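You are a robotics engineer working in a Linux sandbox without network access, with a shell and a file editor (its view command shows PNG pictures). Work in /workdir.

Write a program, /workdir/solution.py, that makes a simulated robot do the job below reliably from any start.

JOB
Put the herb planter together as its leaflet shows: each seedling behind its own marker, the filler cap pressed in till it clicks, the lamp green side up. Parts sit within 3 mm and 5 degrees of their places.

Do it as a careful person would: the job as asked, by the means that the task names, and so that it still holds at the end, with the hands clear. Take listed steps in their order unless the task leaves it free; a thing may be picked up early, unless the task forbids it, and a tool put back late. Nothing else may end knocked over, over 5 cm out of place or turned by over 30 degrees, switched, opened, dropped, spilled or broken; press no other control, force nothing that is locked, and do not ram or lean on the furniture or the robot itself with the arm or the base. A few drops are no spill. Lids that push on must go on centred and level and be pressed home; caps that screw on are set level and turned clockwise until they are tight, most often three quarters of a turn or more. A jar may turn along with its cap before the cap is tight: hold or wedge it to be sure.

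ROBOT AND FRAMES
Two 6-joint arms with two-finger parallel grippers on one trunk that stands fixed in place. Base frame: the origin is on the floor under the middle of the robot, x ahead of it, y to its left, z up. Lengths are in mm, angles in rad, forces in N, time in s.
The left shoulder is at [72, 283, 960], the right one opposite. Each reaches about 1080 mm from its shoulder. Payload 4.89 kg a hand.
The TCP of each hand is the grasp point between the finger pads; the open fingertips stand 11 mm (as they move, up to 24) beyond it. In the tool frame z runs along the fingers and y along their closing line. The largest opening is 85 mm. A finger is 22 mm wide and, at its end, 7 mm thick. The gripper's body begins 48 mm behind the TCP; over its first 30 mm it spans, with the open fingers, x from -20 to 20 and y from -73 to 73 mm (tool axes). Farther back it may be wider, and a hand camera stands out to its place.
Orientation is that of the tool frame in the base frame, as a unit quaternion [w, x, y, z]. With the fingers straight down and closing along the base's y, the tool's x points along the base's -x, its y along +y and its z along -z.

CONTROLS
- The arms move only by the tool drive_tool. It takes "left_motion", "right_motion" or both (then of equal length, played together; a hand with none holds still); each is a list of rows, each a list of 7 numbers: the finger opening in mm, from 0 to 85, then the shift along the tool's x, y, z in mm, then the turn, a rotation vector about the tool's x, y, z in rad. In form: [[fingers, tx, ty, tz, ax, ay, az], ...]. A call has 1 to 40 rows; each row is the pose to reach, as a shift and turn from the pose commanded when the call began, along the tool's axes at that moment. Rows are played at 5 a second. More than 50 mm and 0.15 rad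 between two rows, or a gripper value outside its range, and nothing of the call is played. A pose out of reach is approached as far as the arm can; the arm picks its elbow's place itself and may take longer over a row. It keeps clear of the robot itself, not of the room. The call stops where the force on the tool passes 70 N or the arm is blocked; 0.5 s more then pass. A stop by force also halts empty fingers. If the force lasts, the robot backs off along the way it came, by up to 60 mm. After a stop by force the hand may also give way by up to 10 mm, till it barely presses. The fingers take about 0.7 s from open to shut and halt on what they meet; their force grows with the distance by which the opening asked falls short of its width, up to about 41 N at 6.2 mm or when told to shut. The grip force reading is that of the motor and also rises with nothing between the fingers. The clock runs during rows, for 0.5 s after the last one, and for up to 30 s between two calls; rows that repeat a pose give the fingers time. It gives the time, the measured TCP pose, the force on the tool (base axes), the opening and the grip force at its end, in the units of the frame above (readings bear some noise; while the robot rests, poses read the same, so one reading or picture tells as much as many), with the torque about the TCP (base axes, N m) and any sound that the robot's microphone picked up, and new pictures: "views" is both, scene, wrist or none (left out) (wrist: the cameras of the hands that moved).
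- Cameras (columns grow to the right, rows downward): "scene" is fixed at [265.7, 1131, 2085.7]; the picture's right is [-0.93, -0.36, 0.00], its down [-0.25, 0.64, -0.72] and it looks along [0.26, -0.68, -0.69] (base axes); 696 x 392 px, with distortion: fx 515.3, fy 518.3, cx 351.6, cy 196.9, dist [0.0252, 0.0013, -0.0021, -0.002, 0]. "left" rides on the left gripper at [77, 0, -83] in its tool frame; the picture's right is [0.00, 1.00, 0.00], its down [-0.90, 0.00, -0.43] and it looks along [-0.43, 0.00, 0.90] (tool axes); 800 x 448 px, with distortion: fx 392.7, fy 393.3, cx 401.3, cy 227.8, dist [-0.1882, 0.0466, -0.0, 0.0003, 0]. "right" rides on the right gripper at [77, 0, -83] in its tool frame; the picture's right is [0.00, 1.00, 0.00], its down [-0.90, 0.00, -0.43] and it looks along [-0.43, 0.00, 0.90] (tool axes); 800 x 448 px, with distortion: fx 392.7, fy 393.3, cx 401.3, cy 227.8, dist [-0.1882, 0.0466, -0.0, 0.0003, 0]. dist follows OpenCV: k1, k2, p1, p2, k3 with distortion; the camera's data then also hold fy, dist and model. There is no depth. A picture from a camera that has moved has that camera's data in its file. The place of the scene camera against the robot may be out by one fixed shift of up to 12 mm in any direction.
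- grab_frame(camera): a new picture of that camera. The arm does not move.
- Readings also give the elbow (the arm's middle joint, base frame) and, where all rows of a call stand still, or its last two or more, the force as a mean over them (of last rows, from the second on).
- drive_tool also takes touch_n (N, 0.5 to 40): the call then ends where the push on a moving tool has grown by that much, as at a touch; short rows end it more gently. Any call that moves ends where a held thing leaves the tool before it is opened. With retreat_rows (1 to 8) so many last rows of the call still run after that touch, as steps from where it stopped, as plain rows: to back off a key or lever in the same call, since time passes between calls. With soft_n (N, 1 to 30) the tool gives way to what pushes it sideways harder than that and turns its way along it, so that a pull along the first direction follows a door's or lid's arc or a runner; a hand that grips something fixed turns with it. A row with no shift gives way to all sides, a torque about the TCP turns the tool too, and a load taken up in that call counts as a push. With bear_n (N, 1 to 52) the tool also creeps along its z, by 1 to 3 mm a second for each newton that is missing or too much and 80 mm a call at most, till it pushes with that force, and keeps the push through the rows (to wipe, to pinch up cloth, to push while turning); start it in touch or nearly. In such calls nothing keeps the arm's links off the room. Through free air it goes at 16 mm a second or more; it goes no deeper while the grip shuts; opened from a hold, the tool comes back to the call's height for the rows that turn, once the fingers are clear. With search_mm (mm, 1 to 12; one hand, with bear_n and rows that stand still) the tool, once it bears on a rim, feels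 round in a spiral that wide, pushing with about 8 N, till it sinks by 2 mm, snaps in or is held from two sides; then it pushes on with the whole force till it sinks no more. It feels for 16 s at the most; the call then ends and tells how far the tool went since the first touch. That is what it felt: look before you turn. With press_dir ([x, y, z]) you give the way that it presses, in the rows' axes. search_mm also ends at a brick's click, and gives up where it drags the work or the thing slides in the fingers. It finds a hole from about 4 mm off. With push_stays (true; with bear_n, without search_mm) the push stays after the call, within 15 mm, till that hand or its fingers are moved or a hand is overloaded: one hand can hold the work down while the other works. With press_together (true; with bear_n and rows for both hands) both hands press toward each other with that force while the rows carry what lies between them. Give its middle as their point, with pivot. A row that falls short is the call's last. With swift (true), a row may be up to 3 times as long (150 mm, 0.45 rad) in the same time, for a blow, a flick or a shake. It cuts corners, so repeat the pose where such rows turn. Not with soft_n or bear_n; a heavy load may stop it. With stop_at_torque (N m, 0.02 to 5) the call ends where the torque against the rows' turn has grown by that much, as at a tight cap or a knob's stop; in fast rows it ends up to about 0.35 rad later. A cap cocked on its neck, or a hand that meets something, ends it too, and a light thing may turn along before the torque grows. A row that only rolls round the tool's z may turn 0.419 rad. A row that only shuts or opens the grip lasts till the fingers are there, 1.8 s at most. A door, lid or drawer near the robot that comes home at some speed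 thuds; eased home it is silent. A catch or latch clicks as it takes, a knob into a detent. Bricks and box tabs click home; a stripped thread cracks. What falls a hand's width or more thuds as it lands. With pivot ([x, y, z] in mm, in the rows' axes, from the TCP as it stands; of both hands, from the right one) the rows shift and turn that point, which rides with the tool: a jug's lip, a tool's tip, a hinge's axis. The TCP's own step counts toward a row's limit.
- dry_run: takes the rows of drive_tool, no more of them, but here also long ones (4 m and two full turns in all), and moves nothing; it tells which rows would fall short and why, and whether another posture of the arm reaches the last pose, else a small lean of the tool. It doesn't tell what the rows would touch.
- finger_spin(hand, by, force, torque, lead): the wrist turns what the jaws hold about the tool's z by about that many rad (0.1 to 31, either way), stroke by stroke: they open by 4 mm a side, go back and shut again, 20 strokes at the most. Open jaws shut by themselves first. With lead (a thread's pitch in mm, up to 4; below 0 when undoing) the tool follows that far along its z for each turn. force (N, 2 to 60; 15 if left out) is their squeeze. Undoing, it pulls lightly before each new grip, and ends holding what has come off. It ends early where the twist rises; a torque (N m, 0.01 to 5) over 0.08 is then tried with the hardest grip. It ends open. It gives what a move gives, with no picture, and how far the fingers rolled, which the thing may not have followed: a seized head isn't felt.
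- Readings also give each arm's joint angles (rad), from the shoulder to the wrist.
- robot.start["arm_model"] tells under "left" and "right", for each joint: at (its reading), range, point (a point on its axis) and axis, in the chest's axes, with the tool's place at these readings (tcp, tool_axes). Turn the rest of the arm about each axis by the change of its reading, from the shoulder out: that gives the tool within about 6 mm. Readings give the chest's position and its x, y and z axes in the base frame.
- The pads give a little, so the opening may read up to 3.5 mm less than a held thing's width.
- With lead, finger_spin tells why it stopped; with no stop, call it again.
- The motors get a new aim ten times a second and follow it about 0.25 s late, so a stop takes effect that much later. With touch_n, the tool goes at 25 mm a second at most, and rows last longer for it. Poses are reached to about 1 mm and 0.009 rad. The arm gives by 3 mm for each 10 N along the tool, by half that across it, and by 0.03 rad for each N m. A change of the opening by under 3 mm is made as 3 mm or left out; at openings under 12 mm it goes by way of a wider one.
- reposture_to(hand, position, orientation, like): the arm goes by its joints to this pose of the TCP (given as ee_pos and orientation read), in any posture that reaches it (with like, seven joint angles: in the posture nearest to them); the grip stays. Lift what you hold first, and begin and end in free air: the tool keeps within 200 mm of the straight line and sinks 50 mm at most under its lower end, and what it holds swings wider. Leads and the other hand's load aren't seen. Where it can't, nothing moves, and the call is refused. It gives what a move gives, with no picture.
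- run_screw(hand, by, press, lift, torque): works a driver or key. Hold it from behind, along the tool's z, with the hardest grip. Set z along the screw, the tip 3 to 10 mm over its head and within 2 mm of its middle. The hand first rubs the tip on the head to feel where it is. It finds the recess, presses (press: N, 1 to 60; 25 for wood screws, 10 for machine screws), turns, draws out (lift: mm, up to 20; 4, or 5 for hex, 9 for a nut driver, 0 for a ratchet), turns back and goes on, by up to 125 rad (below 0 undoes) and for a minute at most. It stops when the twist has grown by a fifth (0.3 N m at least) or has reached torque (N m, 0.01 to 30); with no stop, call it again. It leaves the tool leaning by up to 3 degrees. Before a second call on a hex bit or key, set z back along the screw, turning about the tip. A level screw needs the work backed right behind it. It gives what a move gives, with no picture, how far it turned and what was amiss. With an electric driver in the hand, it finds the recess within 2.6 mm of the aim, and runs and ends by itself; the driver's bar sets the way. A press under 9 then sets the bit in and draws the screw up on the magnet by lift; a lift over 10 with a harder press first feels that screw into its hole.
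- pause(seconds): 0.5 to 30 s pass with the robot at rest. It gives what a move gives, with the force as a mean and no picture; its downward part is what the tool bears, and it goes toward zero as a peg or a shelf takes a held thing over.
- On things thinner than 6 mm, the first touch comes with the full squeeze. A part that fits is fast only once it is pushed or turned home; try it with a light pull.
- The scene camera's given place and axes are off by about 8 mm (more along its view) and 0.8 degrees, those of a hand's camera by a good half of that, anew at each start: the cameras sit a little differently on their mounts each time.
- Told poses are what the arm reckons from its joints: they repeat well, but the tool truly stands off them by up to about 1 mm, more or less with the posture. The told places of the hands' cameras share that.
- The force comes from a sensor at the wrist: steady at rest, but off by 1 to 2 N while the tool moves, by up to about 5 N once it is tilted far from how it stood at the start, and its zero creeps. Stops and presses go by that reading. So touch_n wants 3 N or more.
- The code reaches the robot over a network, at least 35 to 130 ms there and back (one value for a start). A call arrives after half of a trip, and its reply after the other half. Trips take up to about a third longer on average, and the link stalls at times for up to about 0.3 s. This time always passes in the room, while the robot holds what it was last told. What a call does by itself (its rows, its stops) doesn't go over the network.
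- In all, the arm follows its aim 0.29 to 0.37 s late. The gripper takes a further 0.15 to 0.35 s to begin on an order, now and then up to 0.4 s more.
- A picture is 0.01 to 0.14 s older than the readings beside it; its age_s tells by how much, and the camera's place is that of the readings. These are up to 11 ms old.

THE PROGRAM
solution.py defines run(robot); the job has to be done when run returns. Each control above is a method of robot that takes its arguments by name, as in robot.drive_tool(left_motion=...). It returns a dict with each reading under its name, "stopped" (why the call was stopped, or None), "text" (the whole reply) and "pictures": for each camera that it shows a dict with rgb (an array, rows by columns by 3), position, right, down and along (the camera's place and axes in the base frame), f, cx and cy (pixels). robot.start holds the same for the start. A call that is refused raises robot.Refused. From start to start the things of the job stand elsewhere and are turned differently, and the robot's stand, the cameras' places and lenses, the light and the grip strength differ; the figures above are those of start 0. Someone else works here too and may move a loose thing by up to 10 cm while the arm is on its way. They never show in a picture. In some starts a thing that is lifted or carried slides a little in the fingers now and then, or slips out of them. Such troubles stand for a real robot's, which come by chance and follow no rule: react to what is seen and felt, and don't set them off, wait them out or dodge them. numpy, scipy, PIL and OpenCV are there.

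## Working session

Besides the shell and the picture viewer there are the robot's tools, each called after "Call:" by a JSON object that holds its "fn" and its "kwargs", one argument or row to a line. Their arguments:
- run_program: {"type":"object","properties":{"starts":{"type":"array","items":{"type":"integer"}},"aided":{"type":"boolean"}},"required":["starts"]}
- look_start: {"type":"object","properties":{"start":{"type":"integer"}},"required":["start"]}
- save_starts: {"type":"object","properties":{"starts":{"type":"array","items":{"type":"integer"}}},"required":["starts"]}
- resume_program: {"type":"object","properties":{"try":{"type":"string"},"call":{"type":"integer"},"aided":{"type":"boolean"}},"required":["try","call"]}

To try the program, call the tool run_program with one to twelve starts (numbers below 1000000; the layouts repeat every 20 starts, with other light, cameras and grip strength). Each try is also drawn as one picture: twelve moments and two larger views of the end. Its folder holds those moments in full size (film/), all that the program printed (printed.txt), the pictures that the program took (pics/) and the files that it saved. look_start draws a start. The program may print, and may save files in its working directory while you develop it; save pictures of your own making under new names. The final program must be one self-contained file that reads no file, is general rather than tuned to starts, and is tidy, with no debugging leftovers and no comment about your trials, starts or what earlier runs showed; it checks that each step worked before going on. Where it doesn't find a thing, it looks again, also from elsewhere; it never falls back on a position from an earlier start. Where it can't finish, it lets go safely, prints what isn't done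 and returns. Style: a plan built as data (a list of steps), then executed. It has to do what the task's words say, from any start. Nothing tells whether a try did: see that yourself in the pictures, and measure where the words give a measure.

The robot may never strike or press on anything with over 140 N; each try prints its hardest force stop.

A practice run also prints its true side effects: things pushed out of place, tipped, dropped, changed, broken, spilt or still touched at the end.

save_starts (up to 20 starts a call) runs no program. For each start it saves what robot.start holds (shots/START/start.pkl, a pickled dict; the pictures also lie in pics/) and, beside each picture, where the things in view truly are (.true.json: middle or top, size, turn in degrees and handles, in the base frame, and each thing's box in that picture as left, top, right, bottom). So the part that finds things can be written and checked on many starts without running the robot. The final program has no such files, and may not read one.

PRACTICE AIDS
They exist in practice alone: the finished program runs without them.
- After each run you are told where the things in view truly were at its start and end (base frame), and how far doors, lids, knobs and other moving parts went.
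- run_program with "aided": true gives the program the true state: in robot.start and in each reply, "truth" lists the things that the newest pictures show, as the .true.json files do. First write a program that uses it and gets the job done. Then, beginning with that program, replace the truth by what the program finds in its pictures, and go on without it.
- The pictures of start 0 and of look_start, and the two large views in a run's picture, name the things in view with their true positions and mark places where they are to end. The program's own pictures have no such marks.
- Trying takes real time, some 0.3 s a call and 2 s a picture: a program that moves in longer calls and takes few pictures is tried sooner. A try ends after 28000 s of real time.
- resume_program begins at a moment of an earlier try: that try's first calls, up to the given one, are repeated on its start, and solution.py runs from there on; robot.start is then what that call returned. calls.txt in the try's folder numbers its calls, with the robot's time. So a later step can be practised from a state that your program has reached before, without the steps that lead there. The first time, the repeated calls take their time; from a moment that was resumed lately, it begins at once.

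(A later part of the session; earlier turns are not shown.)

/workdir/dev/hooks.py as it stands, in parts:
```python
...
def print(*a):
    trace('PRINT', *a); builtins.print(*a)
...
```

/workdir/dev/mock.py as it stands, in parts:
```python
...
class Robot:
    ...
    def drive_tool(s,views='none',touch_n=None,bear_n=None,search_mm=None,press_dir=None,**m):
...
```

```bash
cd /workdir && cat runs/025_start119/trace.txt
```

```text
38 47.6>1.8:38.5/0.1 47.6>2.0:38.5/0.0 47.6>1.9:38.5/0.1 47.6>2.0:38.5/0.1 47.6>2.0:38.5/0.0 47.6>2.0:38.5/0.1 47.6>1.9:38.5/0.1 47.6>1.9:38.5/0.0
34 47.6>2.0:34.8/1.6 47.6>2.0:34.1/0.5 46.8>2.0:34.1/0.4 46.8>1.9:34.1/1.0 47.3>1.9:34.3/0.6 47.3>2.0:34.3/0.6 47.6>2.0:34.8/1.0 47.6>2.0:34.8/0.9
33 46.8>2.1:33.3/0.7 46.8>2.0:33.3/0.8 47.3>2.0:31.7/2.2 47.3>2.2:32.0/1.2 47.6>1.9:33.3/1.2 46.8>1.9:33.3/0.5 47.3>2.0:33.5/0.5 47.3>2.0:32.0/1.9
32 47.6>1.9:32.0/0.8 46.8>1.9:32.5/1.3 47.3>1.9:42.1/0.0! 3.0:32.5/1.6 47.3>2.0:32.8/1.1 47.6>2.0:31.2/2.1 47.3>1.9:32.8/1.1 47.6>2.2:32.5/0.1! 3.2:32.5/0.6 47.6>2.0:32.8/0.6
31.5 47.6>2.0:32.0/0.2 46.8>2.0:32.0/0.5 46.8>2.1:30.4/1.4 47.3>2.1:30.4/1.6 47.3>2.2:29.9/1.2 46.8>2.0:32.0/0.5 47.3>2.0:31.7/0.3 47.3>2.0:31.7/0.5
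31 47.6>1.9:32.8/1.9! 2.9:31.7/1.1 47.6>2.0:31.7/0.6 46.8>2.0:31.2/0.0 46.8>1.9:31.2/0.8 47.3>2.1:31.2/0.2 47.3>2.2:31.7/0.1 47.3>2.0:31.7/0.1 47.6>2.2:32.0/0.7
```

```bash
cd /workdir && cat > solution.py <<'EOF'
import numpy as np
def run(robot):
    f = open('trace.txt', 'w')
    def row(w, d=0.0): return [w, 0, 0, d, 0, 0, 0]
    def go(rows):
        return robot.drive_tool(left_motion=rows, views='none')
    def rd(o): return '%.1f:%.1f/%.1f%s' % (o['time_s'] - t0, o['left_grip_width'], o['left_finger_force'], '!' if o.get('stopped') else '')
    for asks, count in (((38, 31), 14), ((38, 34.5, 31.5), 10), ((41, 31), 10)):
        out = []
        for k in range(count):
            o = go([row(asks[0])] * 3); out.append(' | %.1f' % o['left_grip_width'])
            for ask in asks[1:]:
                t0 = o['time_s']
                o = go([row(ask)] * 4); out.append(rd(o))
            if o['stopped']: out.append(rd(robot.pause(seconds=0.5)))
        print(asks, *out, file=f); f.flush()
EOF
```

```text
(no output)
```

Call:
{"fn": "resume_program", "kwargs": {
  "try": "022_start119",
  "call": 149,
  "aided": true
}}

```text
start 119: the program ran to its end; ended at 566 s after 80 calls; force stops 0; side effects: herb plug mint broken; herb plug mint is still touched; picture: runs/026_start119/film.png
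truly, at the start (base frame, mm): planter trough middle [790.0, 50.0, 787.0], turned -90.0 degrees; water-level float middle [820.0, -370.0, 811.0], turned -90.0 degrees; planter deck middle [790.0, -205.0, 772.0], turned 0.0 degrees; net cup middle [663.0, 329.0, 785.0], turned -86.0 degrees; sage seedling middle [668.0, 254.0, 814.0], turned -86.0 degrees; sage marker middle [658.0, 409.0, 785.0], turned -86.0 degrees; net cup middle [738.0, 334.0, 785.0], turned -86.0 degrees; dill seedling middle [743.0, 259.0, 812.0], turned -86.0 degrees; dill marker middle [733.0, 413.0, 785.0], turned -86.0 degrees; net cup middle [813.0, 338.0, 785.0], turned -86.0 degrees; mint seedling middle [818.0, 263.0, 810.0], turned -86.0 degrees; mint marker middle [808.0, 418.0, 785.0], turned -86.0 degrees; lamp post middle [665.0, -370.0, 857.0], turned -90.0 degrees; lamp post middle [735.0, -370.0, 857.0], turned -90.0 degrees; grow lamp middle [790.0, -317.0, 778.0], turned 0.0 degrees; filler cap middle [905.0, -367.0, 767.0], turned 0.0 degrees
truly, at the end (base frame, mm): planter trough middle [790.0, 50.0, 787.0], turned -90.0 degrees; water-level float middle [758.0, 170.0, 809.0], turned -15.0 degrees; planter deck middle [790.0, 51.0, 827.0], turned -90.0 degrees; net cup middle [801.0, -22.0, 817.0], turned -149.0 degrees; sage seedling middle [800.0, 124.0, 850.0], turned -101.0 degrees; sage marker middle [658.0, 409.0, 785.0], turned -86.0 degrees; net cup middle [802.0, 50.0, 817.0], turned -88.0 degrees; dill seedling middle [801.0, 51.0, 848.0], turned -131.0 degrees; dill marker middle [733.0, 413.0, 785.0], turned -86.0 degrees; net cup middle [801.0, 122.0, 817.0], turned -86.0 degrees; mint seedling middle [818.0, 264.0, 810.0], turned -86.0 degrees; mint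 marker middle [808.0, 418.0, 785.0], turned -86.0 degrees; lamp post middle [665.0, -370.0, 857.0], turned -90.0 degrees; lamp post middle [735.0, -370.0, 857.0], turned -90.0 degrees; grow lamp middle [790.0, -317.0, 778.0], turned 0.0 degrees; filler cap middle [905.0, -367.0, 767.0], turned 0.0 degrees
```

```bash
cd /workdir && cat runs/026_start119/trace.txt
```

```text
(38, 31)  | 38.5 1.9:31.7/0.1! 3.0:31.7/0.2  | 37.7 1.9:30.7/0.9  | 38.0 1.9:31.2/0.7  | 38.0 1.8:31.2/0.5  | 38.5 2.0:31.7/0.8  | 38.5 2.1:29.6/1.5  | 38.5 1.7:29.6/1.9  | 38.5 2.2:29.6/1.5  | 38.5 2.2:29.6/1.8  | 38.5 2.1:29.6/1.5  | 38.5 1.7:29.6/1.5  | 38.5 1.7:29.6/1.6  | 38.5 2.2:29.6/1.5  | 38.5 2.2:29.6/1.3
(38, 34.5, 31.5)  | 38.5 1.5:34.3/0.0 1.6:32.0/0.2  | 37.7 1.6:34.8/0.1 1.6:32.0/0.5  | 38.0 1.6:34.8/0.1 1.5:32.0/0.1  | 38.0 1.6:35.1/0.1 1.5:32.5/0.5  | 38.5 1.5:34.3/0.1 1.6:31.7/0.6  | 38.5 1.5:34.3/0.1 1.6:31.7/0.1  | 38.5 1.5:34.3/0.0 1.6:32.0/1.0  | 37.7 1.6:34.8/0.1 1.6:32.0/0.2  | 38.0 1.5:34.8/0.1 1.6:32.0/0.8  | 38.0 1.6:35.1/0.0 1.6:32.5/0.4
(41, 31)  | 41.1 2.0:31.7/0.6  | 41.1 1.9:29.6/1.6  | 41.6 1.8:30.7/0.1! 2.9:31.2/0.4  | 41.1 1.8:31.2/0.1  | 41.1 1.9:31.7/0.6  | 41.6 1.9:31.7/0.4  | 40.3 2.0:32.0/0.1  | 40.8 2.0:31.2/0.1  | 40.8 1.9:31.2/0.5  | 41.1 1.9:31.2/0.1
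```

```bash
cd /workdir && grep -n "call 113" runs/022_start119/trace.txt && cat > solution.py <<'EOF'
import numpy as np
from scipy.spatial.transform import Rotation
def run(robot):
    f = open('trace.txt', 'w')
    def row(w, d=(0, 0, 0)): return [w, *map(float, d), 0, 0, 0]
    def go(rows):
        return robot.drive_tool(left_motion=rows, views='none')
    def rd(o): return '%.1f:%.1f/%.1f%s' % (o['time_s'] - t0, o['left_grip_width'], o['left_finger_force'], '!' if o.get('stopped') else '')
    w, x, y, z = robot.start['left_orientation']; R = Rotation.from_quat([x, y, z, w]).as_matrix()
    for asks, count in (((38, 34.5, 31.5), 12), ((38, 34, 31), 12), ((39, 36, 33, 30), 8)):
        out = []
        for k in range(count):
            o = go([row(asks[0])] * 3); out.append(' | %.1f' % o['left_grip_width'])
            for ask in asks[1:]:
                t0 = o['time_s']
                o = go([row(ask)] * 4); out.append(rd(o))
            if o['stopped']: out.append(rd(robot.pause(seconds=0.5)))
        print(asks, *out, file=f); f.flush()
        go([row(47)] * 3)
        path = [(0, 0, 25), (0, 0, 50), (0, 0, 70), (0, 0, 70), (25, 1.6, 70), (50, 3.2, 70), (74.9, 4.7, 70), (74.9, 4.7, 70), (74.9, 4.7, 70)]
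        if asks[-1] != 30: path += [(74.9, 4.7, h) for h in (55, 40, 25, 15, 8, 3, 0, 0)]
        o = go([row(47, R.T @ p) for p in path]); print(o['left_ee_pos'], file=f)
EOF
```

```text
168:  50.4  348   call 113 left {} [667.8, 254.1, 834.4] F [0.8, 0.0, 1.0] w 47.0 47.3 0.0 
169:  50.4  348 view 47 left [667.8 254.1 834.4] call 113
```

Call:
{"fn": "resume_program", "kwargs": {
  "try": "022_start119",
  "call": 113,
  "aided": true
}}

```text
start 119: the program ran to its end; ended at 546 s after 111 calls; force stops 0; side effects: none; picture: runs/027_start119/film.png
truly, at the start (base frame, mm): planter trough middle [790.0, 50.0, 787.0], turned -90.0 degrees; water-level float middle [820.0, -370.0, 811.0], turned -90.0 degrees; planter deck middle [790.0, -205.0, 772.0], turned 0.0 degrees; net cup middle [663.0, 329.0, 785.0], turned -86.0 degrees; sage seedling middle [668.0, 254.0, 814.0], turned -86.0 degrees; sage marker middle [658.0, 409.0, 785.0], turned -86.0 degrees; net cup middle [738.0, 334.0, 785.0], turned -86.0 degrees; dill seedling middle [743.0, 259.0, 812.0], turned -86.0 degrees; dill marker middle [733.0, 413.0, 785.0], turned -86.0 degrees; net cup middle [813.0, 338.0, 785.0], turned -86.0 degrees; mint seedling middle [818.0, 263.0, 810.0], turned -86.0 degrees; mint marker middle [808.0, 418.0, 785.0], turned -86.0 degrees; lamp post middle [665.0, -370.0, 857.0], turned -90.0 degrees; lamp post middle [735.0, -370.0, 857.0], turned -90.0 degrees; grow lamp middle [790.0, -317.0, 778.0], turned 0.0 degrees; filler cap middle [905.0, -367.0, 767.0], turned 0.0 degrees
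truly, at the end (base frame, mm): planter trough middle [790.0, 50.0, 787.0], turned -90.0 degrees; water-level float middle [758.0, 170.0, 809.0], turned -15.0 degrees; planter deck middle [790.0, 51.0, 827.0], turned -90.0 degrees; net cup middle [801.0, -22.0, 817.0], turned -149.0 degrees; sage seedling middle [668.0, 254.0, 814.0], turned -85.0 degrees; sage marker middle [658.0, 409.0, 785.0], turned -86.0 degrees; net cup middle [802.0, 50.0, 817.0], turned -88.0 degrees; dill seedling middle [743.0, 259.0, 812.0], turned -86.0 degrees; dill marker middle [733.0, 413.0, 785.0], turned -86.0 degrees; net cup middle [801.0, 122.0, 817.0], turned -86.0 degrees; mint seedling middle [818.0, 263.0, 810.0], turned -86.0 degrees; mint marker middle [808.0, 418.0, 785.0], turned -86.0 degrees; lamp post middle [665.0, -370.0, 857.0], turned -90.0 degrees; lamp post middle [735.0, -370.0, 857.0], turned -90.0 degrees; grow lamp middle [790.0, -317.0, 778.0], turned 0.0 degrees; filler cap middle [905.0, -367.0, 767.0], turned 0.0 degrees
```

```bash
cd /workdir && cat runs/027_start119/trace.txt
```

```text
(38, 34.5, 31.5)  | 38.0 1.6:34.3/0.6 1.9:32.0/1.4  | 37.7 1.5:34.8/0.9 1.8:31.7/2.0  | 38.5 1.5:34.8/0.5 2.0:31.2/2.1  | 38.0 1.6:34.3/0.3 2.0:32.0/1.8  | 37.7 1.6:34.8/0.4 1.7:31.7/1.7  | 38.5 1.6:34.8/0.6 1.9:31.2/2.0  | 38.0 1.6:34.3/0.3 1.9:32.0/1.4  | 37.7 1.6:34.8/0.2 1.9:31.7/2.4  | 38.5 1.5:34.8/0.0 1.8:31.2/1.8  | 38.0 1.5:34.3/0.5 2.0:32.0/1.2  | 37.7 1.6:34.8/0.0 2.0:31.7/1.8  | 38.5 1.6:34.8/0.6 2.0:31.2/1.2
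[742.6, 258.7, 834.7]
(38, 34, 31)  | 38.0 1.8:34.3/0.6 2.0:31.2/2.6  | 38.0 1.6:34.1/0.6 1.9:31.2/2.1  | 37.7 1.6:34.1/0.7 1.9:30.7/2.4  | 37.7 1.6:34.1/0.1 1.9:31.7/2.0  | 38.5 1.9:34.8/0.6 1.8:31.2/2.1  | 38.0 1.9:34.3/0.2 1.8:31.2/2.1  | 38.0 1.6:34.1/0.6 2.0:31.2/1.9  | 37.7 1.6:34.1/0.6 1.9:30.7/2.9  | 37.7 1.6:34.1/0.4 1.9:31.7/2.0  | 38.5 1.7:34.8/0.4 2.0:31.2/2.4  | 38.0 1.9:34.3/0.5 1.8:30.7/0.2! 2.9:30.7/0.1  | 38.0 1.6:34.1/0.1 1.6:31.2/0.1
[817.1, 263.1, 834.8]
(39, 36, 33, 30)  | 38.7 1.5:35.9/0.0 1.6:33.3/1.0 1.7:30.4/2.8  | 39.3 1.6:35.9/0.0 1.5:33.3/0.5 1.8:30.4/2.8  | 39.3 1.6:35.9/0.0 1.5:33.5/0.8 2.0:30.4/2.8  | 39.3 1.5:35.9/0.1 1.8:32.8/0.0! 2.2:29.9/2.7  | 38.7 1.6:35.6/0.1 1.6:32.8/1.1 1.9:30.7/2.0  | 39.3 1.6:36.4/0.1 1.5:33.5/0.4 2.0:30.4/2.2  | 39.3 1.5:36.4/0.0 1.6:33.5/0.3 1.9:30.4/2.3  | 39.3 1.6:35.9/0.0 1.5:33.3/0.3 2.0:29.9/1.9
[891.3, 267.6, 904.5]
```

```bash
cd /workdir && sed -i 's/for asks, count in .*/for asks, count in (((38.5, 33), 40), ((36.5, 33), 40), ((38.5, 35.5, 32.4), 36)):/; s/if asks\[-1\] != 30/if len(asks) != 3/' solution.py && grep -n "asks" solution.py
```

```text
10:    for asks, count in (((38.5, 33), 40), ((36.5, 33), 40), ((38.5, 35.5, 32.4), 36)):
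13:            o = go([row(asks[0])] * 3); out.append(' | %.1f' % o['left_grip_width'])
14:            for ask in asks[1:]:
18:        print(asks, *out, file=f); f.flush()
21:        if len(asks) != 3: path += [(74.9, 4.7, h) for h in (55, 40, 25, 15, 8, 3, 0, 0)]
```

Call:
{"fn": "resume_program", "kwargs": {
  "try": "022_start119",
  "call": 113,
  "aided": true
}}

```text
start 119: the program ran to its end; ended at 807 s after 279 calls; force stops 0; side effects: none; picture: runs/028_start119/film.png
truly, at the start (base frame, mm): planter trough middle [790.0, 50.0, 787.0], turned -90.0 degrees; water-level float middle [820.0, -370.0, 811.0], turned -90.0 degrees; planter deck middle [790.0, -205.0, 772.0], turned 0.0 degrees; net cup middle [663.0, 329.0, 785.0], turned -86.0 degrees; sage seedling middle [668.0, 254.0, 814.0], turned -86.0 degrees; sage marker middle [658.0, 409.0, 785.0], turned -86.0 degrees; net cup middle [738.0, 334.0, 785.0], turned -86.0 degrees; dill seedling middle [743.0, 259.0, 812.0], turned -86.0 degrees; dill marker middle [733.0, 413.0, 785.0], turned -86.0 degrees; net cup middle [813.0, 338.0, 785.0], turned -86.0 degrees; mint seedling middle [818.0, 263.0, 810.0], turned -86.0 degrees; mint marker middle [808.0, 418.0, 785.0], turned -86.0 degrees; lamp post middle [665.0, -370.0, 857.0], turned -90.0 degrees; lamp post middle [735.0, -370.0, 857.0], turned -90.0 degrees; grow lamp middle [790.0, -317.0, 778.0], turned 0.0 degrees; filler cap middle [905.0, -367.0, 767.0], turned 0.0 degrees
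truly, at the end (base frame, mm): planter trough middle [790.0, 50.0, 787.0], turned -90.0 degrees; water-level float middle [758.0, 170.0, 809.0], turned -15.0 degrees; planter deck middle [790.0, 51.0, 827.0], turned -90.0 degrees; net cup middle [801.0, -22.0, 817.0], turned -149.0 degrees; sage seedling middle [668.0, 254.0, 814.0], turned -86.0 degrees; sage marker middle [658.0, 409.0, 785.0], turned -86.0 degrees; net cup middle [802.0, 50.0, 817.0], turned -88.0 degrees; dill seedling middle [743.0, 258.0, 812.0], turned -86.0 degrees; dill marker middle [733.0, 413.0, 785.0], turned -86.0 degrees; net cup middle [801.0, 122.0, 817.0], turned -86.0 degrees; mint seedling middle [818.0, 264.0, 810.0], turned -86.0 degrees; mint marker middle [808.0, 418.0, 785.0], turned -86.0 degrees; lamp post middle [665.0, -370.0, 857.0], turned -90.0 degrees; lamp post middle [735.0, -370.0, 857.0], turned -90.0 degrees; grow lamp middle [790.0, -317.0, 778.0], turned 0.0 degrees; filler cap middle [905.0, -367.0, 767.0], turned 0.0 degrees
```

```bash
cd /workdir && cat runs/028_start119/trace.txt
```

```text
(38.5, 33)  | 39.3 2.0:33.5/1.2  | 38.5 1.8:31.7/1.8  | 38.5 1.8:32.0/1.2  | 38.7 1.9:33.3/0.9  | 39.3 1.9:33.3/1.0  | 38.5 1.9:32.8/0.1! 2.9:33.3/1.0  | 38.7 2.0:33.3/0.6  | 38.0 2.0:33.3/1.2  | 38.5 1.8:33.5/0.8  | 38.5 1.9:33.5/0.2  | 38.5 1.7:32.8/0.9  | 38.7 1.8:33.3/0.5  | 38.7 2.0:33.3/1.0  | 38.0 1.9:33.3/0.3  | 38.5 1.9:33.5/0.7  | 38.5 1.8:33.5/0.9  | 38.5 1.8:32.8/0.6  | 38.7 1.9:33.3/0.5  | 38.7 1.9:33.3/0.4  | 38.0 2.0:33.3/0.6  | 38.5 2.0:33.5/0.7  | 38.5 2.0:33.5/0.3  | 38.5 1.9:32.8/0.1  | 38.7 1.7:33.3/0.4  | 38.7 1.8:33.3/0.8  | 39.3 1.8:33.3/1.0  | 38.5 1.8:33.5/0.7  | 38.5 1.9:33.5/0.3  | 38.5 2.0:32.8/0.4  | 38.7 2.0:33.3/0.5  | 38.7 1.8:33.3/0.4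  | 39.3 1.9:33.3/0.0  | 38.5 1.9:33.5/0.9  | 38.5 2.0:33.5/0.6  | 38.5 2.0:33.5/0.4  | 38.7 2.0:32.8/0.8  | 38.7 1.9:33.3/0.3  | 39.3 2.0:33.3/0.5  | 38.5 2.0:33.5/0.4  | 38.5 2.0:33.5/0.4
[742.0, 258.6, 834.6]
(36.5, 33)  | 36.4 1.5:32.0/1.2  | 36.9 1.6:33.3/0.3  | 35.9 1.6:33.3/0.9  | 36.4 1.7:40.0/1.9! 2.8:33.3/0.3  | 35.9 1.9:32.8/0.0! 3.0:32.8/0.6  | 36.9 1.6:33.3/0.3  | 37.2 1.6:33.3/0.6  | 35.9 1.5:33.5/0.4  | 36.4 1.5:33.5/0.1  | 36.4 1.6:33.5/0.5  | 36.9 1.6:32.8/0.7  | 36.9 1.5:33.3/0.4  | 36.9 1.6:33.3/0.4  | 35.9 1.6:33.5/0.8  | 36.4 1.6:33.5/0.2  | 36.4 1.6:33.5/0.4  | 36.9 1.5:32.8/0.9  | 36.9 1.6:33.3/0.8  | 36.9 1.6:33.3/0.3  | 35.9 1.6:33.3/0.1  | 36.4 1.5:33.5/1.1  | 36.4 1.5:33.5/1.1  | 36.4 1.6:32.8/0.5  | 36.9 1.6:33.3/0.6  | 36.9 1.5:33.3/0.6  | 35.9 1.5:33.3/0.5  | 36.4 1.6:33.5/0.6  | 36.4 1.6:33.5/0.0  | 36.4 1.6:33.5/1.1  | 36.9 1.5:32.8/0.2  | 36.9 1.6:33.3/0.7  | 37.2 1.6:33.3/0.1  | 35.9 1.6:33.5/0.1  | 36.4 1.5:33.5/0.5  | 36.4 1.5:33.5/0.3  | 36.9 1.5:32.8/0.2  | 36.9 1.6:33.3/0.4  | 36.9 1.6:33.3/0.2  | 35.9 1.5:33.3/1.1  | 36.4 1.5:33.5/0.6
[817.0, 263.6, 834.1]
(38.5, 35.5, 32.4)  | 38.5 1.6:35.6/0.0 1.5:32.8/0.7  | 38.7 1.6:35.6/0.1 1.8:42.4/0.0! 2.8:32.8/0.9  | 38.5 1.5:35.6/0.2 1.6:32.8/1.7  | 38.7 1.5:35.6/0.0 1.8:32.0/0.1! 2.8:32.5/0.6  | 38.5 1.5:35.1/0.1 1.6:32.5/0.9  | 38.5 1.5:35.6/0.1 1.6:32.8/0.5  | 38.7 1.5:35.6/0.1 1.6:32.8/0.8  | 38.7 1.6:35.6/0.0 1.6:33.3/0.4  | 38.7 1.6:35.9/0.1 1.6:33.3/0.6  | 38.0 1.6:35.1/0.0 1.5:32.5/0.7  | 38.5 1.5:35.1/0.1 1.6:32.5/0.7  | 38.5 1.5:35.6/0.0 1.6:32.8/0.7  | 38.7 1.5:35.6/0.0 1.6:32.8/0.1  | 38.7 1.5:35.9/0.0 1.6:33.3/0.7  | 38.7 1.6:35.9/0.1 1.6:32.5/1.1  | 38.0 1.6:35.1/0.0 1.5:32.5/0.5  | 38.5 1.6:35.1/0.0 1.5:32.5/0.5  | 38.5 1.5:35.6/0.1 1.6:32.8/0.4  | 38.7 1.5:35.6/0.0 1.6:32.8/0.3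  | 38.7 1.5:35.9/0.1 1.6:33.3/0.4  | 39.3 1.6:35.9/0.0 1.6:32.5/0.5  | 38.0 1.6:35.1/0.1 1.5:32.5/0.2  | 38.5 1.6:35.1/0.1 1.5:32.8/0.1  | 38.5 1.5:35.6/0.1 1.6:32.8/1.0  | 38.7 1.5:35.6/0.0 1.6:32.8/0.6  | 38.7 1.6:35.9/0.0 1.6:33.3/0.6  | 39.3 1.6:35.9/0.0 1.5:32.5/0.5  | 38.5 1.6:35.1/0.1 1.5:32.5/1.2  | 38.5 1.6:35.6/0.1 1.5:32.8/0.3  | 38.5 1.5:35.6/0.1 1.6:32.8/0.2  | 38.7 1.5:35.6/0.0 1.6:33.3/0.6  | 38.7 1.5:35.9/0.0 1.6:33.3/0.6  | 39.3 1.6:35.9/0.0 1.6:32.5/0.8  | 38.5 1.6:35.1/0.1 1.5:32.5/0.1  | 38.5 1.6:35.6/0.1 1.5:32.8/0.4  | 38.5 1.5:35.6/0.1 1.6:32.8/0.7
[891.7, 268.8, 904.4]
```

```bash
cd /workdir && grep -n "STATE\|PRINT\|HUNT\|LOSE\|SLIDE\|FETCH deck\|stopped\|fit#[0-9]* deck\|fit#[0-9]* trough" runs/022_start101/trace.txt | cut -c1-200 | sed -n 1,60p
```

```text
1:   0.1    0 STATE 0 find the parts
6:   4.1   12   fit#0 deck [0, 1, 2] [ 798.35 -208.58  780.25] d [-1.65  0.42  0.25] [-0.04 -0.27 -0.1 ] e0.97 c0.98 n605 
7:   4.3   12   fit#2 deck [0, 1, 2] [ 722.66 -208.69  780.22] d [-0.34  0.31  0.22] [-0.09 -0.21 -0.15] e0.57 c0.88 n630 
8:   4.5   12   fit#5 deck [0, 1, 2] [ 868.87 -208.75  780.27] d [-1.13  0.25  0.27] [-0.08 -0.21 -0.18] e0.61 c0.85 n551 
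12:   5.1   36   fit#8 deck [0, 1, 2, 3, 4, 5] [ 790.54 -206.32  780.2 ] d [-7.81  2.26 -0.05] [-0.07  0.18 -0.01] e0.95 c0.97 n1241 
13:   5.3   36   fit#9 deck [0, 1, 2, 3, 4, 5] [ 790.54 -206.32  780.19] d [ 0.    0.   -0.01] [ 0.  0. -0.] e0.95 c0.97 n1241 
19:   8.8   53   fit#10 trough [6, 7, 8] [788.05  49.4  824.54] d [ 2.05 -0.6  -0.66] [-0.05 -0.22  0.02] e0.95 c0.99 n276 
20:   8.8   53   fit#11 trough [6, 7, 8] [788.06  49.43 824.54] d [ 2.06 -0.57 -0.66] [-0.09 -0.22  0.01] e0.57 c0.99 n308 
24:   9.6   78   fit#18 trough [6, 7, 8, 9, 10, 11] [790.45  49.8  824.65] d [2.4  0.4  0.12] [-0.05  0.22 -0.07] e0.92 c0.98 n611 
25:   9.7   78   fit#19 trough [6, 7, 8, 9, 10, 11] [790.46  49.79 824.65] d [ 0.01 -0.01 -0.  ] [0.   0.01 0.  ] e0.92 c0.98 n611 
63:  48.9  158 STATE 30 float into its tube
77:  50.1  188   fit#101 trough [27, 28] [790.31  49.33 825.1 ] d [-0.14 -0.46  0.44] [-0.01 -0.08 -0.04] e0.85 c0.93 n133 
81:  50.1  201   call 47 right {'touch_n': 5} [756.9, 169.7, 859.2] F [0.1, 0.6, 1.8] w 0.0 12.0 26.3 {'stopped': 'TOUCH'}
86:  50.3  204 STATE 49 deck onto the trough
90:  50.8  221   fit#103 trough [30, 31, 32] [790.73  49.24 824.71] d [ 0.41 -0.09 -0.39] [-0.11 -0.06  0.01] e0.91 c0.97 n353 
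91:  50.8  221 FETCH deck [ 790.54 -206.32  780.19] right cost 8.5 ((0, -34.4, -4), 0, 51, 4.5) tilt 0 slack 173 roll -4
93:  50.9  228   fit#104 deck [33] [ 790.41 -205.7   780.29] d [-0.13  0.62  0.09] [-0.01 -0.03  0.05] e0.97 c0.92 n150 
97:  51.1  234   fit#105 deck [33, 34] [ 790.33 -205.63  780.21] d [-0.08  0.06 -0.08] [ 0.   -0.07 -0.02] e0.98 c0.91 n231 
100:  51.2  238   fit#106 deck [35] [-0.03 34.14 12.43] d [-0.   -0.26  0.03] [ 0.15  0.03 -0.05] e0.91 c0.97 n77 HAND
103:  51.5  245   fit#107 deck [36, 37] [-0.15 34.23 12.67] d [-0.12 -0.17  0.28] [-0.09  0.01 -0.07] e0.76 c0.75 n155 HAND
105:  52.7  256   call 66 right {'touch_n': 5} [756.3, 49.3, 851.4] F [-1.2, 2.0, -1.4] w 0.0 50.9 25.9 {'stopped': 'TOUCH'}
111:  52.9  279   fit#143 deck [38] [790.6   46.77 835.24] d [-0.11 -2.49  0.53] [-0.1  -0.2  -4.02] e0.96 c0.91 n148 
112:  52.9  279 STATE 70 net cup for the mint
127:  58.0  310   fit#218 deck [42, 43] [791.44  46.64 834.74] d [ 0.72 -2.62  0.03] [-0.01 -0.01 -3.9 ] e0.94 c0.99 n337 
130:  59.1  313   fit#255 deck [42, 44] [791.38  46.62 834.72] d [-0.06 -0.02 -0.02] [-0.   -0.03  0.01] e0.92 c0.99 n343 
133:  60.2  315   fit#292 deck [42, 45] [791.4   46.59 834.69] d [ 0.02 -0.03 -0.03] [ 0.01 -0.04 -0.01] e0.93 c0.99 n343 
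142:  60.4  331 STATE 91 net cup for the dill
156:  64.9  357   fit#368 deck [50, 51] [791.32  46.7  834.76] d [-0.08  0.11  0.07] [ 0.03 -0.03 -0.01] e0.96 c0.88 n204 
165:  65.0  374 STATE 110 net cup for the sage
169:  66.1  384   call 113 left {'touch_n': 5} [1012.2, 384.8, 820.0] F [-0.2, -0.1, -0.1] w 68.0 68.8 0.5 {'stopped': 'TOUCH'}
170:  66.1  384 PRINT net cup for the sage: the hand met something on its way to the cup
173:  66.1  387 HUNT cup [1014.41  384.86  804.77]
178:  66.6  404 LOSE cup [1014.41  384.86  804.77]
180:  66.9  404 HUNTED cup [1005.33  439.65  804.31] [ 0. -0.  1.] []
181:  66.9  404 STATE 118 net cup for the sage
195:  70.2  428   fit#447 deck [61, 62] [791.36  46.7  834.81] d [ 0.04 -0.    0.06] [-0.   -0.03  0.03] e0.94 c0.90 n234 
198:  71.4  430   fit#484 deck [61, 63] [791.32  46.77 834.89] d [-0.04  0.07  0.08] [-0.   -0.03 -0.02] e0.97 c0.79 n237 
207:  71.6  446 STATE 137 sage seedling
221:  74.8  468   fit#560 deck [68, 69] [791.4   46.55 834.74] d [ 0.07 -0.22 -0.15] [0.04 0.01 0.05] e0.98 c0.92 n267 
230:  74.9  485 HUNT sage seedling [808.32 117.54 861.78]
234:  75.4  502   fit#562 deck [71, 72, 73] [791.19  46.7  834.68] d [-0.21  0.15 -0.06] [-0.02 -0.03 -0.05] e0.96 c0.89 n403 
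242:  76.1  502 HUNTED sage seedling [808.23 116.95 861.25] [-0.  0.  1.] []
243:  76.1  502 STATE 158 dill seedling
257:  79.4  526   fit#644 deck [77, 78] [791.29  46.6  834.91] d [ 0.1  -0.1   0.24] [ 0.04 -0.02 -0.  ] e0.95 c0.88 n163 
260:  80.6  528   fit#681 deck [77, 79] [791.27  46.57 834.79] d [-0.02 -0.03 -0.12] [ 0.04 -0.02  0.01] e0.95 c0.88 n162 
269:  80.8  546 STATE 177 mint seedling
283:  84.2  568   fit#757 deck [84, 85] [791.38  46.5  834.83] d [ 0.11 -0.08  0.04] [ 0.01  0.   -0.06] e0.98 c0.99 n132 
286:  85.3  570   fit#794 deck [84, 86] [791.44  46.54 834.79] d [ 0.06  0.05 -0.04] [ 0.01 -0.   -0.  ] e0.98 c0.99 n132 
295:  85.4  586 STATE 195 sage marker
310:  86.9  607   fit#835 deck [91, 92] [791.49  46.71 834.68] d [ 0.05  0.17 -0.12] [-0.05  0.04  0.05] e0.95 c0.96 n259 
312:  86.9  616   call 209 left {'touch_n': 5} [756.5, 121.9, 891.0] F [-0.4, 0.5, 0.3] w 0.0 37.9 26.4 {'stopped': 'TOUCH'}
313:  86.9  621   call 210 left {'bear_n': 10, 'search_mm': 3} [758.2, 123.0, 867.0] F [-1.6, -0.1, 1.4] w 0.0 37.9 26.0 {'stopped': 'stopped in row 6 (left hand): it sank and bears again, or is held 
318:  87.1  624 STATE 212 dill marker
332:  89.5  646   fit#911 deck [97, 98] [791.74  47.74 834.61] d [ 0.24  1.03 -0.07] [ 0.01  0.03 -0.03] e0.96 c0.93 n261 
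334:  89.5  655   call 227 left {'touch_n': 5} [751.9, 50.5, 891.8] F [-0.9, 0.4, 0.8] w 0.0 37.9 25.2 {'stopped': 'TOUCH'}
335:  89.5  661   call 228 left {'bear_n': 10, 'search_mm': 3} [754.3, 51.2, 867.8] F [-1.0, -0.1, 1.4] w 0.0 37.9 25.3 {'stopped': 'stopped in row 6 (left hand): it sank and bears again, or is held f
340:  89.6  664 STATE 230 mint marker
354:  91.9  686   fit#987 deck [103, 104] [791.78  48.16 834.58] d [ 0.05  0.42 -0.03] [ 0.03 -0.02 -0.01] e0.94 c0.87 n235 
357:  92.9  688   fit#1024 deck [103, 105] [791.81  48.18 834.54] d [ 0.03  0.02 -0.03] [ 0.03 -0.01 -0.01] e0.93 c0.87 n235 
359:  92.9  697   call 245 left {'touch_n': 5} [746.2, -20.5, 890.8] F [-0.8, 0.2, 0.8] w 0.0 37.9 25.7 {'stopped': 'TOUCH'}
```

```bash
cd /workdir && sed -n '/STATE.*deck onto/,/STATE.*net cup for the dill/p' runs/022_start100/trace.txt | cut -c1-200 | grep -v " view " | head -120
```

```text
  46.7  157 STATE 35 deck onto the trough
  47.3  175   fit#90 trough [18, 19, 20] [790.27  -0.83 824.86] d [-0.32 -0.61  0.8 ] [-0.17  0.05 -0.12] e0.81 c0.97 n355 
  47.3  175 FETCH deck [ 789.9  -256.3   779.55] right cost 8.2 ((0, -34.4, -4), 0, 51, 4.5) tilt 0 slack 183 roll 0
  47.4  182   fit#91 deck [21] [ 790.26 -255.72  779.69] d [0.36 0.59 0.14] [0.01 0.07 0.01] e0.94 c0.86 n145 
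  47.4  187   call 41 right {'touch_n': 5} [789.9, -289.4, 792.5] F [0.1, 0.0, 0.7] w 62.0 62.3 0.0 
  47.5  188   call 42 right {} [790.0, -289.4, 792.6] F [-0.1, 0.1, 0.6] w 62.0 62.3 0.1 
  47.6  188   fit#92 deck [21, 22] [ 790.4  -255.54  779.68] d [ 0.14  0.17 -0.01] [ 0.02  0.07 -0.06] e0.94 c0.91 n225 
  47.6  191   call 43 right {} [790.0, -289.6, 792.7] F [0.1, -0.4, 0.4] w 0.0 50.8 41.3 
  47.7  192   fit#93 deck [23] [-0.55 34.86 13.08] d [-0.26  0.46  0.15] [0.   0.02 0.08] e0.93 c0.97 n73 HAND
  47.8  197   call 45 right {} [758.3, -21.2, 918.3] F [0.1, -0.1, 0.5] w 0.0 38.1 1.4 {'stopped': 'stopped in row 23 (right hand): the held thing left the tool; the commanded pose is now the measured
  47.8  197 PRINT deck onto the trough: the right arm was stopped in row 23 (right hand): the held thing left the tool; the commanded pose is now the measured one
  47.9  197   fit#94 deck [24] [-0.33 34.4  12.84] d [-0.04  0.   -0.09] [-0.02 -0.03  0.07] e0.09 c0.77 n66 HAND
  48.5  197 STATE 46 deck onto the trough
  48.8  201   fit#130 deck [25, 26] [ 0.08 34.61 12.37] d [ 0.37  0.21 -0.56] [-0.07  0.37 -0.04] e0.10 c0.86 n130 HAND
  50.3  201 PRINT deck onto the trough: the deck has left the right hand
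  50.3  205   call 49 right {} [756.3, -0.5, 903.9] F [-0.2, -0.5, 0.5] w 62.0 61.6 0.1 
  50.3  207 HUNT deck [790.75  -0.84 891.11]
  50.8  222   fit#166 deck [28, 29, 30] [790.57  -0.24 890.98] d [-0.19  0.6  -0.13] [-0.63  0.25 -0.11] e0.22 c0.59 n579 
  50.8  222 LOSE deck [790.75  -0.84 891.11]
  50.9  222   fit#167 trough [28, 29, 30] [790.09  -0.83 824.99] d [-0.18 -0.    0.13] [-0.05  0.    0.05] e0.40 c0.46 n355 
  50.9  222 LOSE trough [790.27  -0.83 824.86]
  50.9  222   fit#168 mint seedling [28, 29, 30] [825.51 203.94 824.34] d [ 1.52  0.02 -0.28] [ 0. -0.  0.] e0.69 c0.88 n131 
  73.0  222   searched trough 2 0
  82.3  222   searched deck 2 0
  82.3  222   searched trough 3 0
  90.2  222   fit#241 deck [28, 29, 30] [813.18 -26.81 837.1 ] d [-3.61  4.06  5.84] [0.81 0.96 1.15] e0.93 c1.00 n579 
  90.3  222   fit#242 deck [28, 29, 30] [813.17 -26.81 837.11] d [ 3.38 -2.94 -5.15] [0.81 0.96 1.16] e0.93 c1.00 n579 
  90.4  222   fit#243 deck [28, 29, 30] [813.18 -26.81 837.1 ] d [-10.61  11.05  16.84] [0.81 0.96 1.16] e0.93 c1.00 n579 
  90.8  222   fit#248 deck [28, 29, 30] [813.16 -26.81 837.1 ] d [  3.38  11.06 -16.15] [0.79 0.98 1.15] e0.92 c1.00 n579 
  90.8  222   searched deck 3 4
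  90.8  222   searched trough 4 0
  94.1  278   fit#250 trough [31, 32, 33] [832.83 -23.53 826.07] d [-2.17  6.39  1.71] [ 0.44 -0.11  4.57] e0.58 c0.70 n80 
  94.6  278   fit#256 trough [31, 32, 33] [790.45  -1.2  824.74] d [4.45 0.73 0.38] [ 0.06 -0.06  0.06] e0.91 c0.78 n71 
  97.6  278 HUNTED deck [813.18 -26.81 837.1 ] [ 0.02 -0.01  1.  ] []
  97.6  278 STATE 60 deck onto the trough
  98.3  303   fit#265 trough [37, 38, 39] [788.97  -0.67 824.59] d [-1.49  0.52 -0.15] [-0.06  0.02  0.06] e0.89 c0.82 n149 
  98.3  303 FETCH deck [813.18 -26.81 837.1 ] left cost 9.2 ((0, -34.4, -4), 0, 51, 4.5) tilt 0 slack 58 roll -53
  98.5  311   fit#266 deck [40] [811.6  -26.51 836.49] d [-1.58  0.3  -0.6 ] [ 0.06  0.   -0.05] e0.64 c0.98 n145 
  98.5  316   call 66 left {'touch_n': 5} [778.4, -35.2, 848.9] F [0.1, 0.0, 0.3] w 62.0 62.3 0.1 
  98.5  317   call 67 left {} [778.4, -35.3, 849.2] F [0.1, 0.0, 0.1] w 62.0 62.3 0.0 
  98.6  317   fit#267 deck [40, 41] [811.56 -26.7  836.84] d [-0.04 -0.18  0.35] [ 0.07  0.01 -0.04] e0.64 c0.87 n228 
  98.6  319   call 68 left {} [778.5, -35.4, 849.3] F [-1.3, -0.9, 0.9] w 0.0 50.8 41.3 
  98.7  321   fit#268 deck [42] [-0.16 33.68 12.2 ] d [-0.53 -0.72 -0.17] [0.51 1.03 0.3 ] e0.76 c0.57 n75 HAND
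  99.6  325   fit#304 deck [43, 44] [-0.25 33.76 12.37] d [-0.62 -0.64 -0.  ] [0.52 1.13 0.29] e0.75 c0.75 n153 HAND
 100.8  327   fit#340 deck [43, 45] [-0.26 33.76 12.37] d [-0.63 -0.64  0.  ] [0.51 1.13 0.29] e0.75 c0.75 n153 HAND
 102.0  333   call 74 left {'touch_n': 5} [754.5, -0.1, 856.8] F [0.0, -0.1, -1.7] w 0.0 50.8 41.4 
 102.0  339   call 78 left {'touch_n': 5} [754.5, -0.8, 848.3] F [0.2, -0.3, -1.8] w 0.0 50.8 41.4 
 102.0  340   call 79 left {'touch_n': 5} [754.4, -0.8, 847.8] F [0.2, -0.2, -1.7] w 0.0 50.8 40.9 
 102.0  340 LOWERED deck left 0.3 early 0.8 side [-0.7 -0.4] tool [ 0.01 -0.02 -1.  ] roll -69
 102.0  342   call 80 left {} [754.6, -1.0, 846.8] F [0.2, -0.4, -0.1] w 62.0 61.9 0.1 
 102.1  343   fit#376 deck [46] [788.28  -0.95 834.77] d [-0.69 -0.28  0.18] [ 0.05 -0.16 -0.08] e0.97 c0.73 n145 
 102.1  343 STATE 81 net cup for the mint
 104.5  343 FETCH cup [673.62 279.1  813.51] left cost 8.7 ((0, 0, -5), 0, 56, 7) tilt 0 slack 290 roll -44
 104.7  349   fit#377 cup [47] [673.79 278.53 813.04] d [ 0.17 -0.57 -0.47] [ 0.  0. -0.] e0.73 c0.98 n61 
 104.7  354   call 84 left {'touch_n': 5} [674.1, 278.3, 821.4] F [0.1, -0.3, 0.2] w 68.0 67.9 0.1 
 104.7  355   call 85 left {} [674.1, 278.3, 821.4] F [0.1, -0.1, 0.3] w 68.0 67.9 0.1 
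 104.8  355   fit#378 cup [47, 48] [674.04 278.47 812.9 ] d [ 0.26 -0.07 -0.14] [0. 0. 0.] e0.76 c0.99 n131 
 104.8  358   call 86 left {} [674.2, 278.3, 821.8] F [0.1, -0.1, 3.1] w 48.5 51.4 11.0 
 104.9  359   fit#379 cup [49] [ 0.59 -0.87  8.24] d [ 0.43 -0.87 -0.26] [ 0.08 -0.07 -0.  ] e0.73 c0.98 n71 HAND
 106.0  367   fit#415 cup [50, 51] [ 0.8  -0.91  7.84] d [ 0.63 -0.91 -0.66] [ 0.3   0.32 -0.  ] e0.76 c0.78 n143 HAND
 107.2  367   fit#451 deck [50, 51] [788.89  -1.62 835.04] d [-0.07 -0.96  0.45] [ 0.09 -0.   -0.11] e0.96 c0.99 n250 
 107.3  371   call 91 left {'touch_n': 5} [802.5, -72.9, 902.3] F [0.2, 0.2, 0.4] w 48.5 51.4 11.1 
 107.3  377   call 95 left {'touch_n': 5} [801.9, -74.0, 891.2] F [0.1, 0.3, -0.1] w 48.5 51.4 10.8 
 107.3  379   call 96 left {'touch_n': 5} [802.0, -73.8, 862.1] F [0.2, 0.3, -0.2] w 48.5 51.4 10.3 
 107.3  381   call 97 left {'touch_n': 5} [801.8, -73.7, 856.2] F [0.1, 0.1, 0.3] w 48.5 51.4 10.8 
 107.3  381 LOWERED cup left 0.3 early 3.1 side [-0.19 -0.44] tool [ 0.01  0.   -1.  ] roll -5
 107.3  383   call 98 left {} [801.8, -73.7, 856.2] F [0.2, 0.1, 0.5] w 68.0 68.2 0.0 
 107.4  385   fit#452 cup [52] [801.38 -74.19 844.61] d [ 0.47 -0.55 -0.32] [0.44 0.67 0.  ] e0.80 c0.86 n61 
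 107.4  385 STATE 99 net cup for the dill
```

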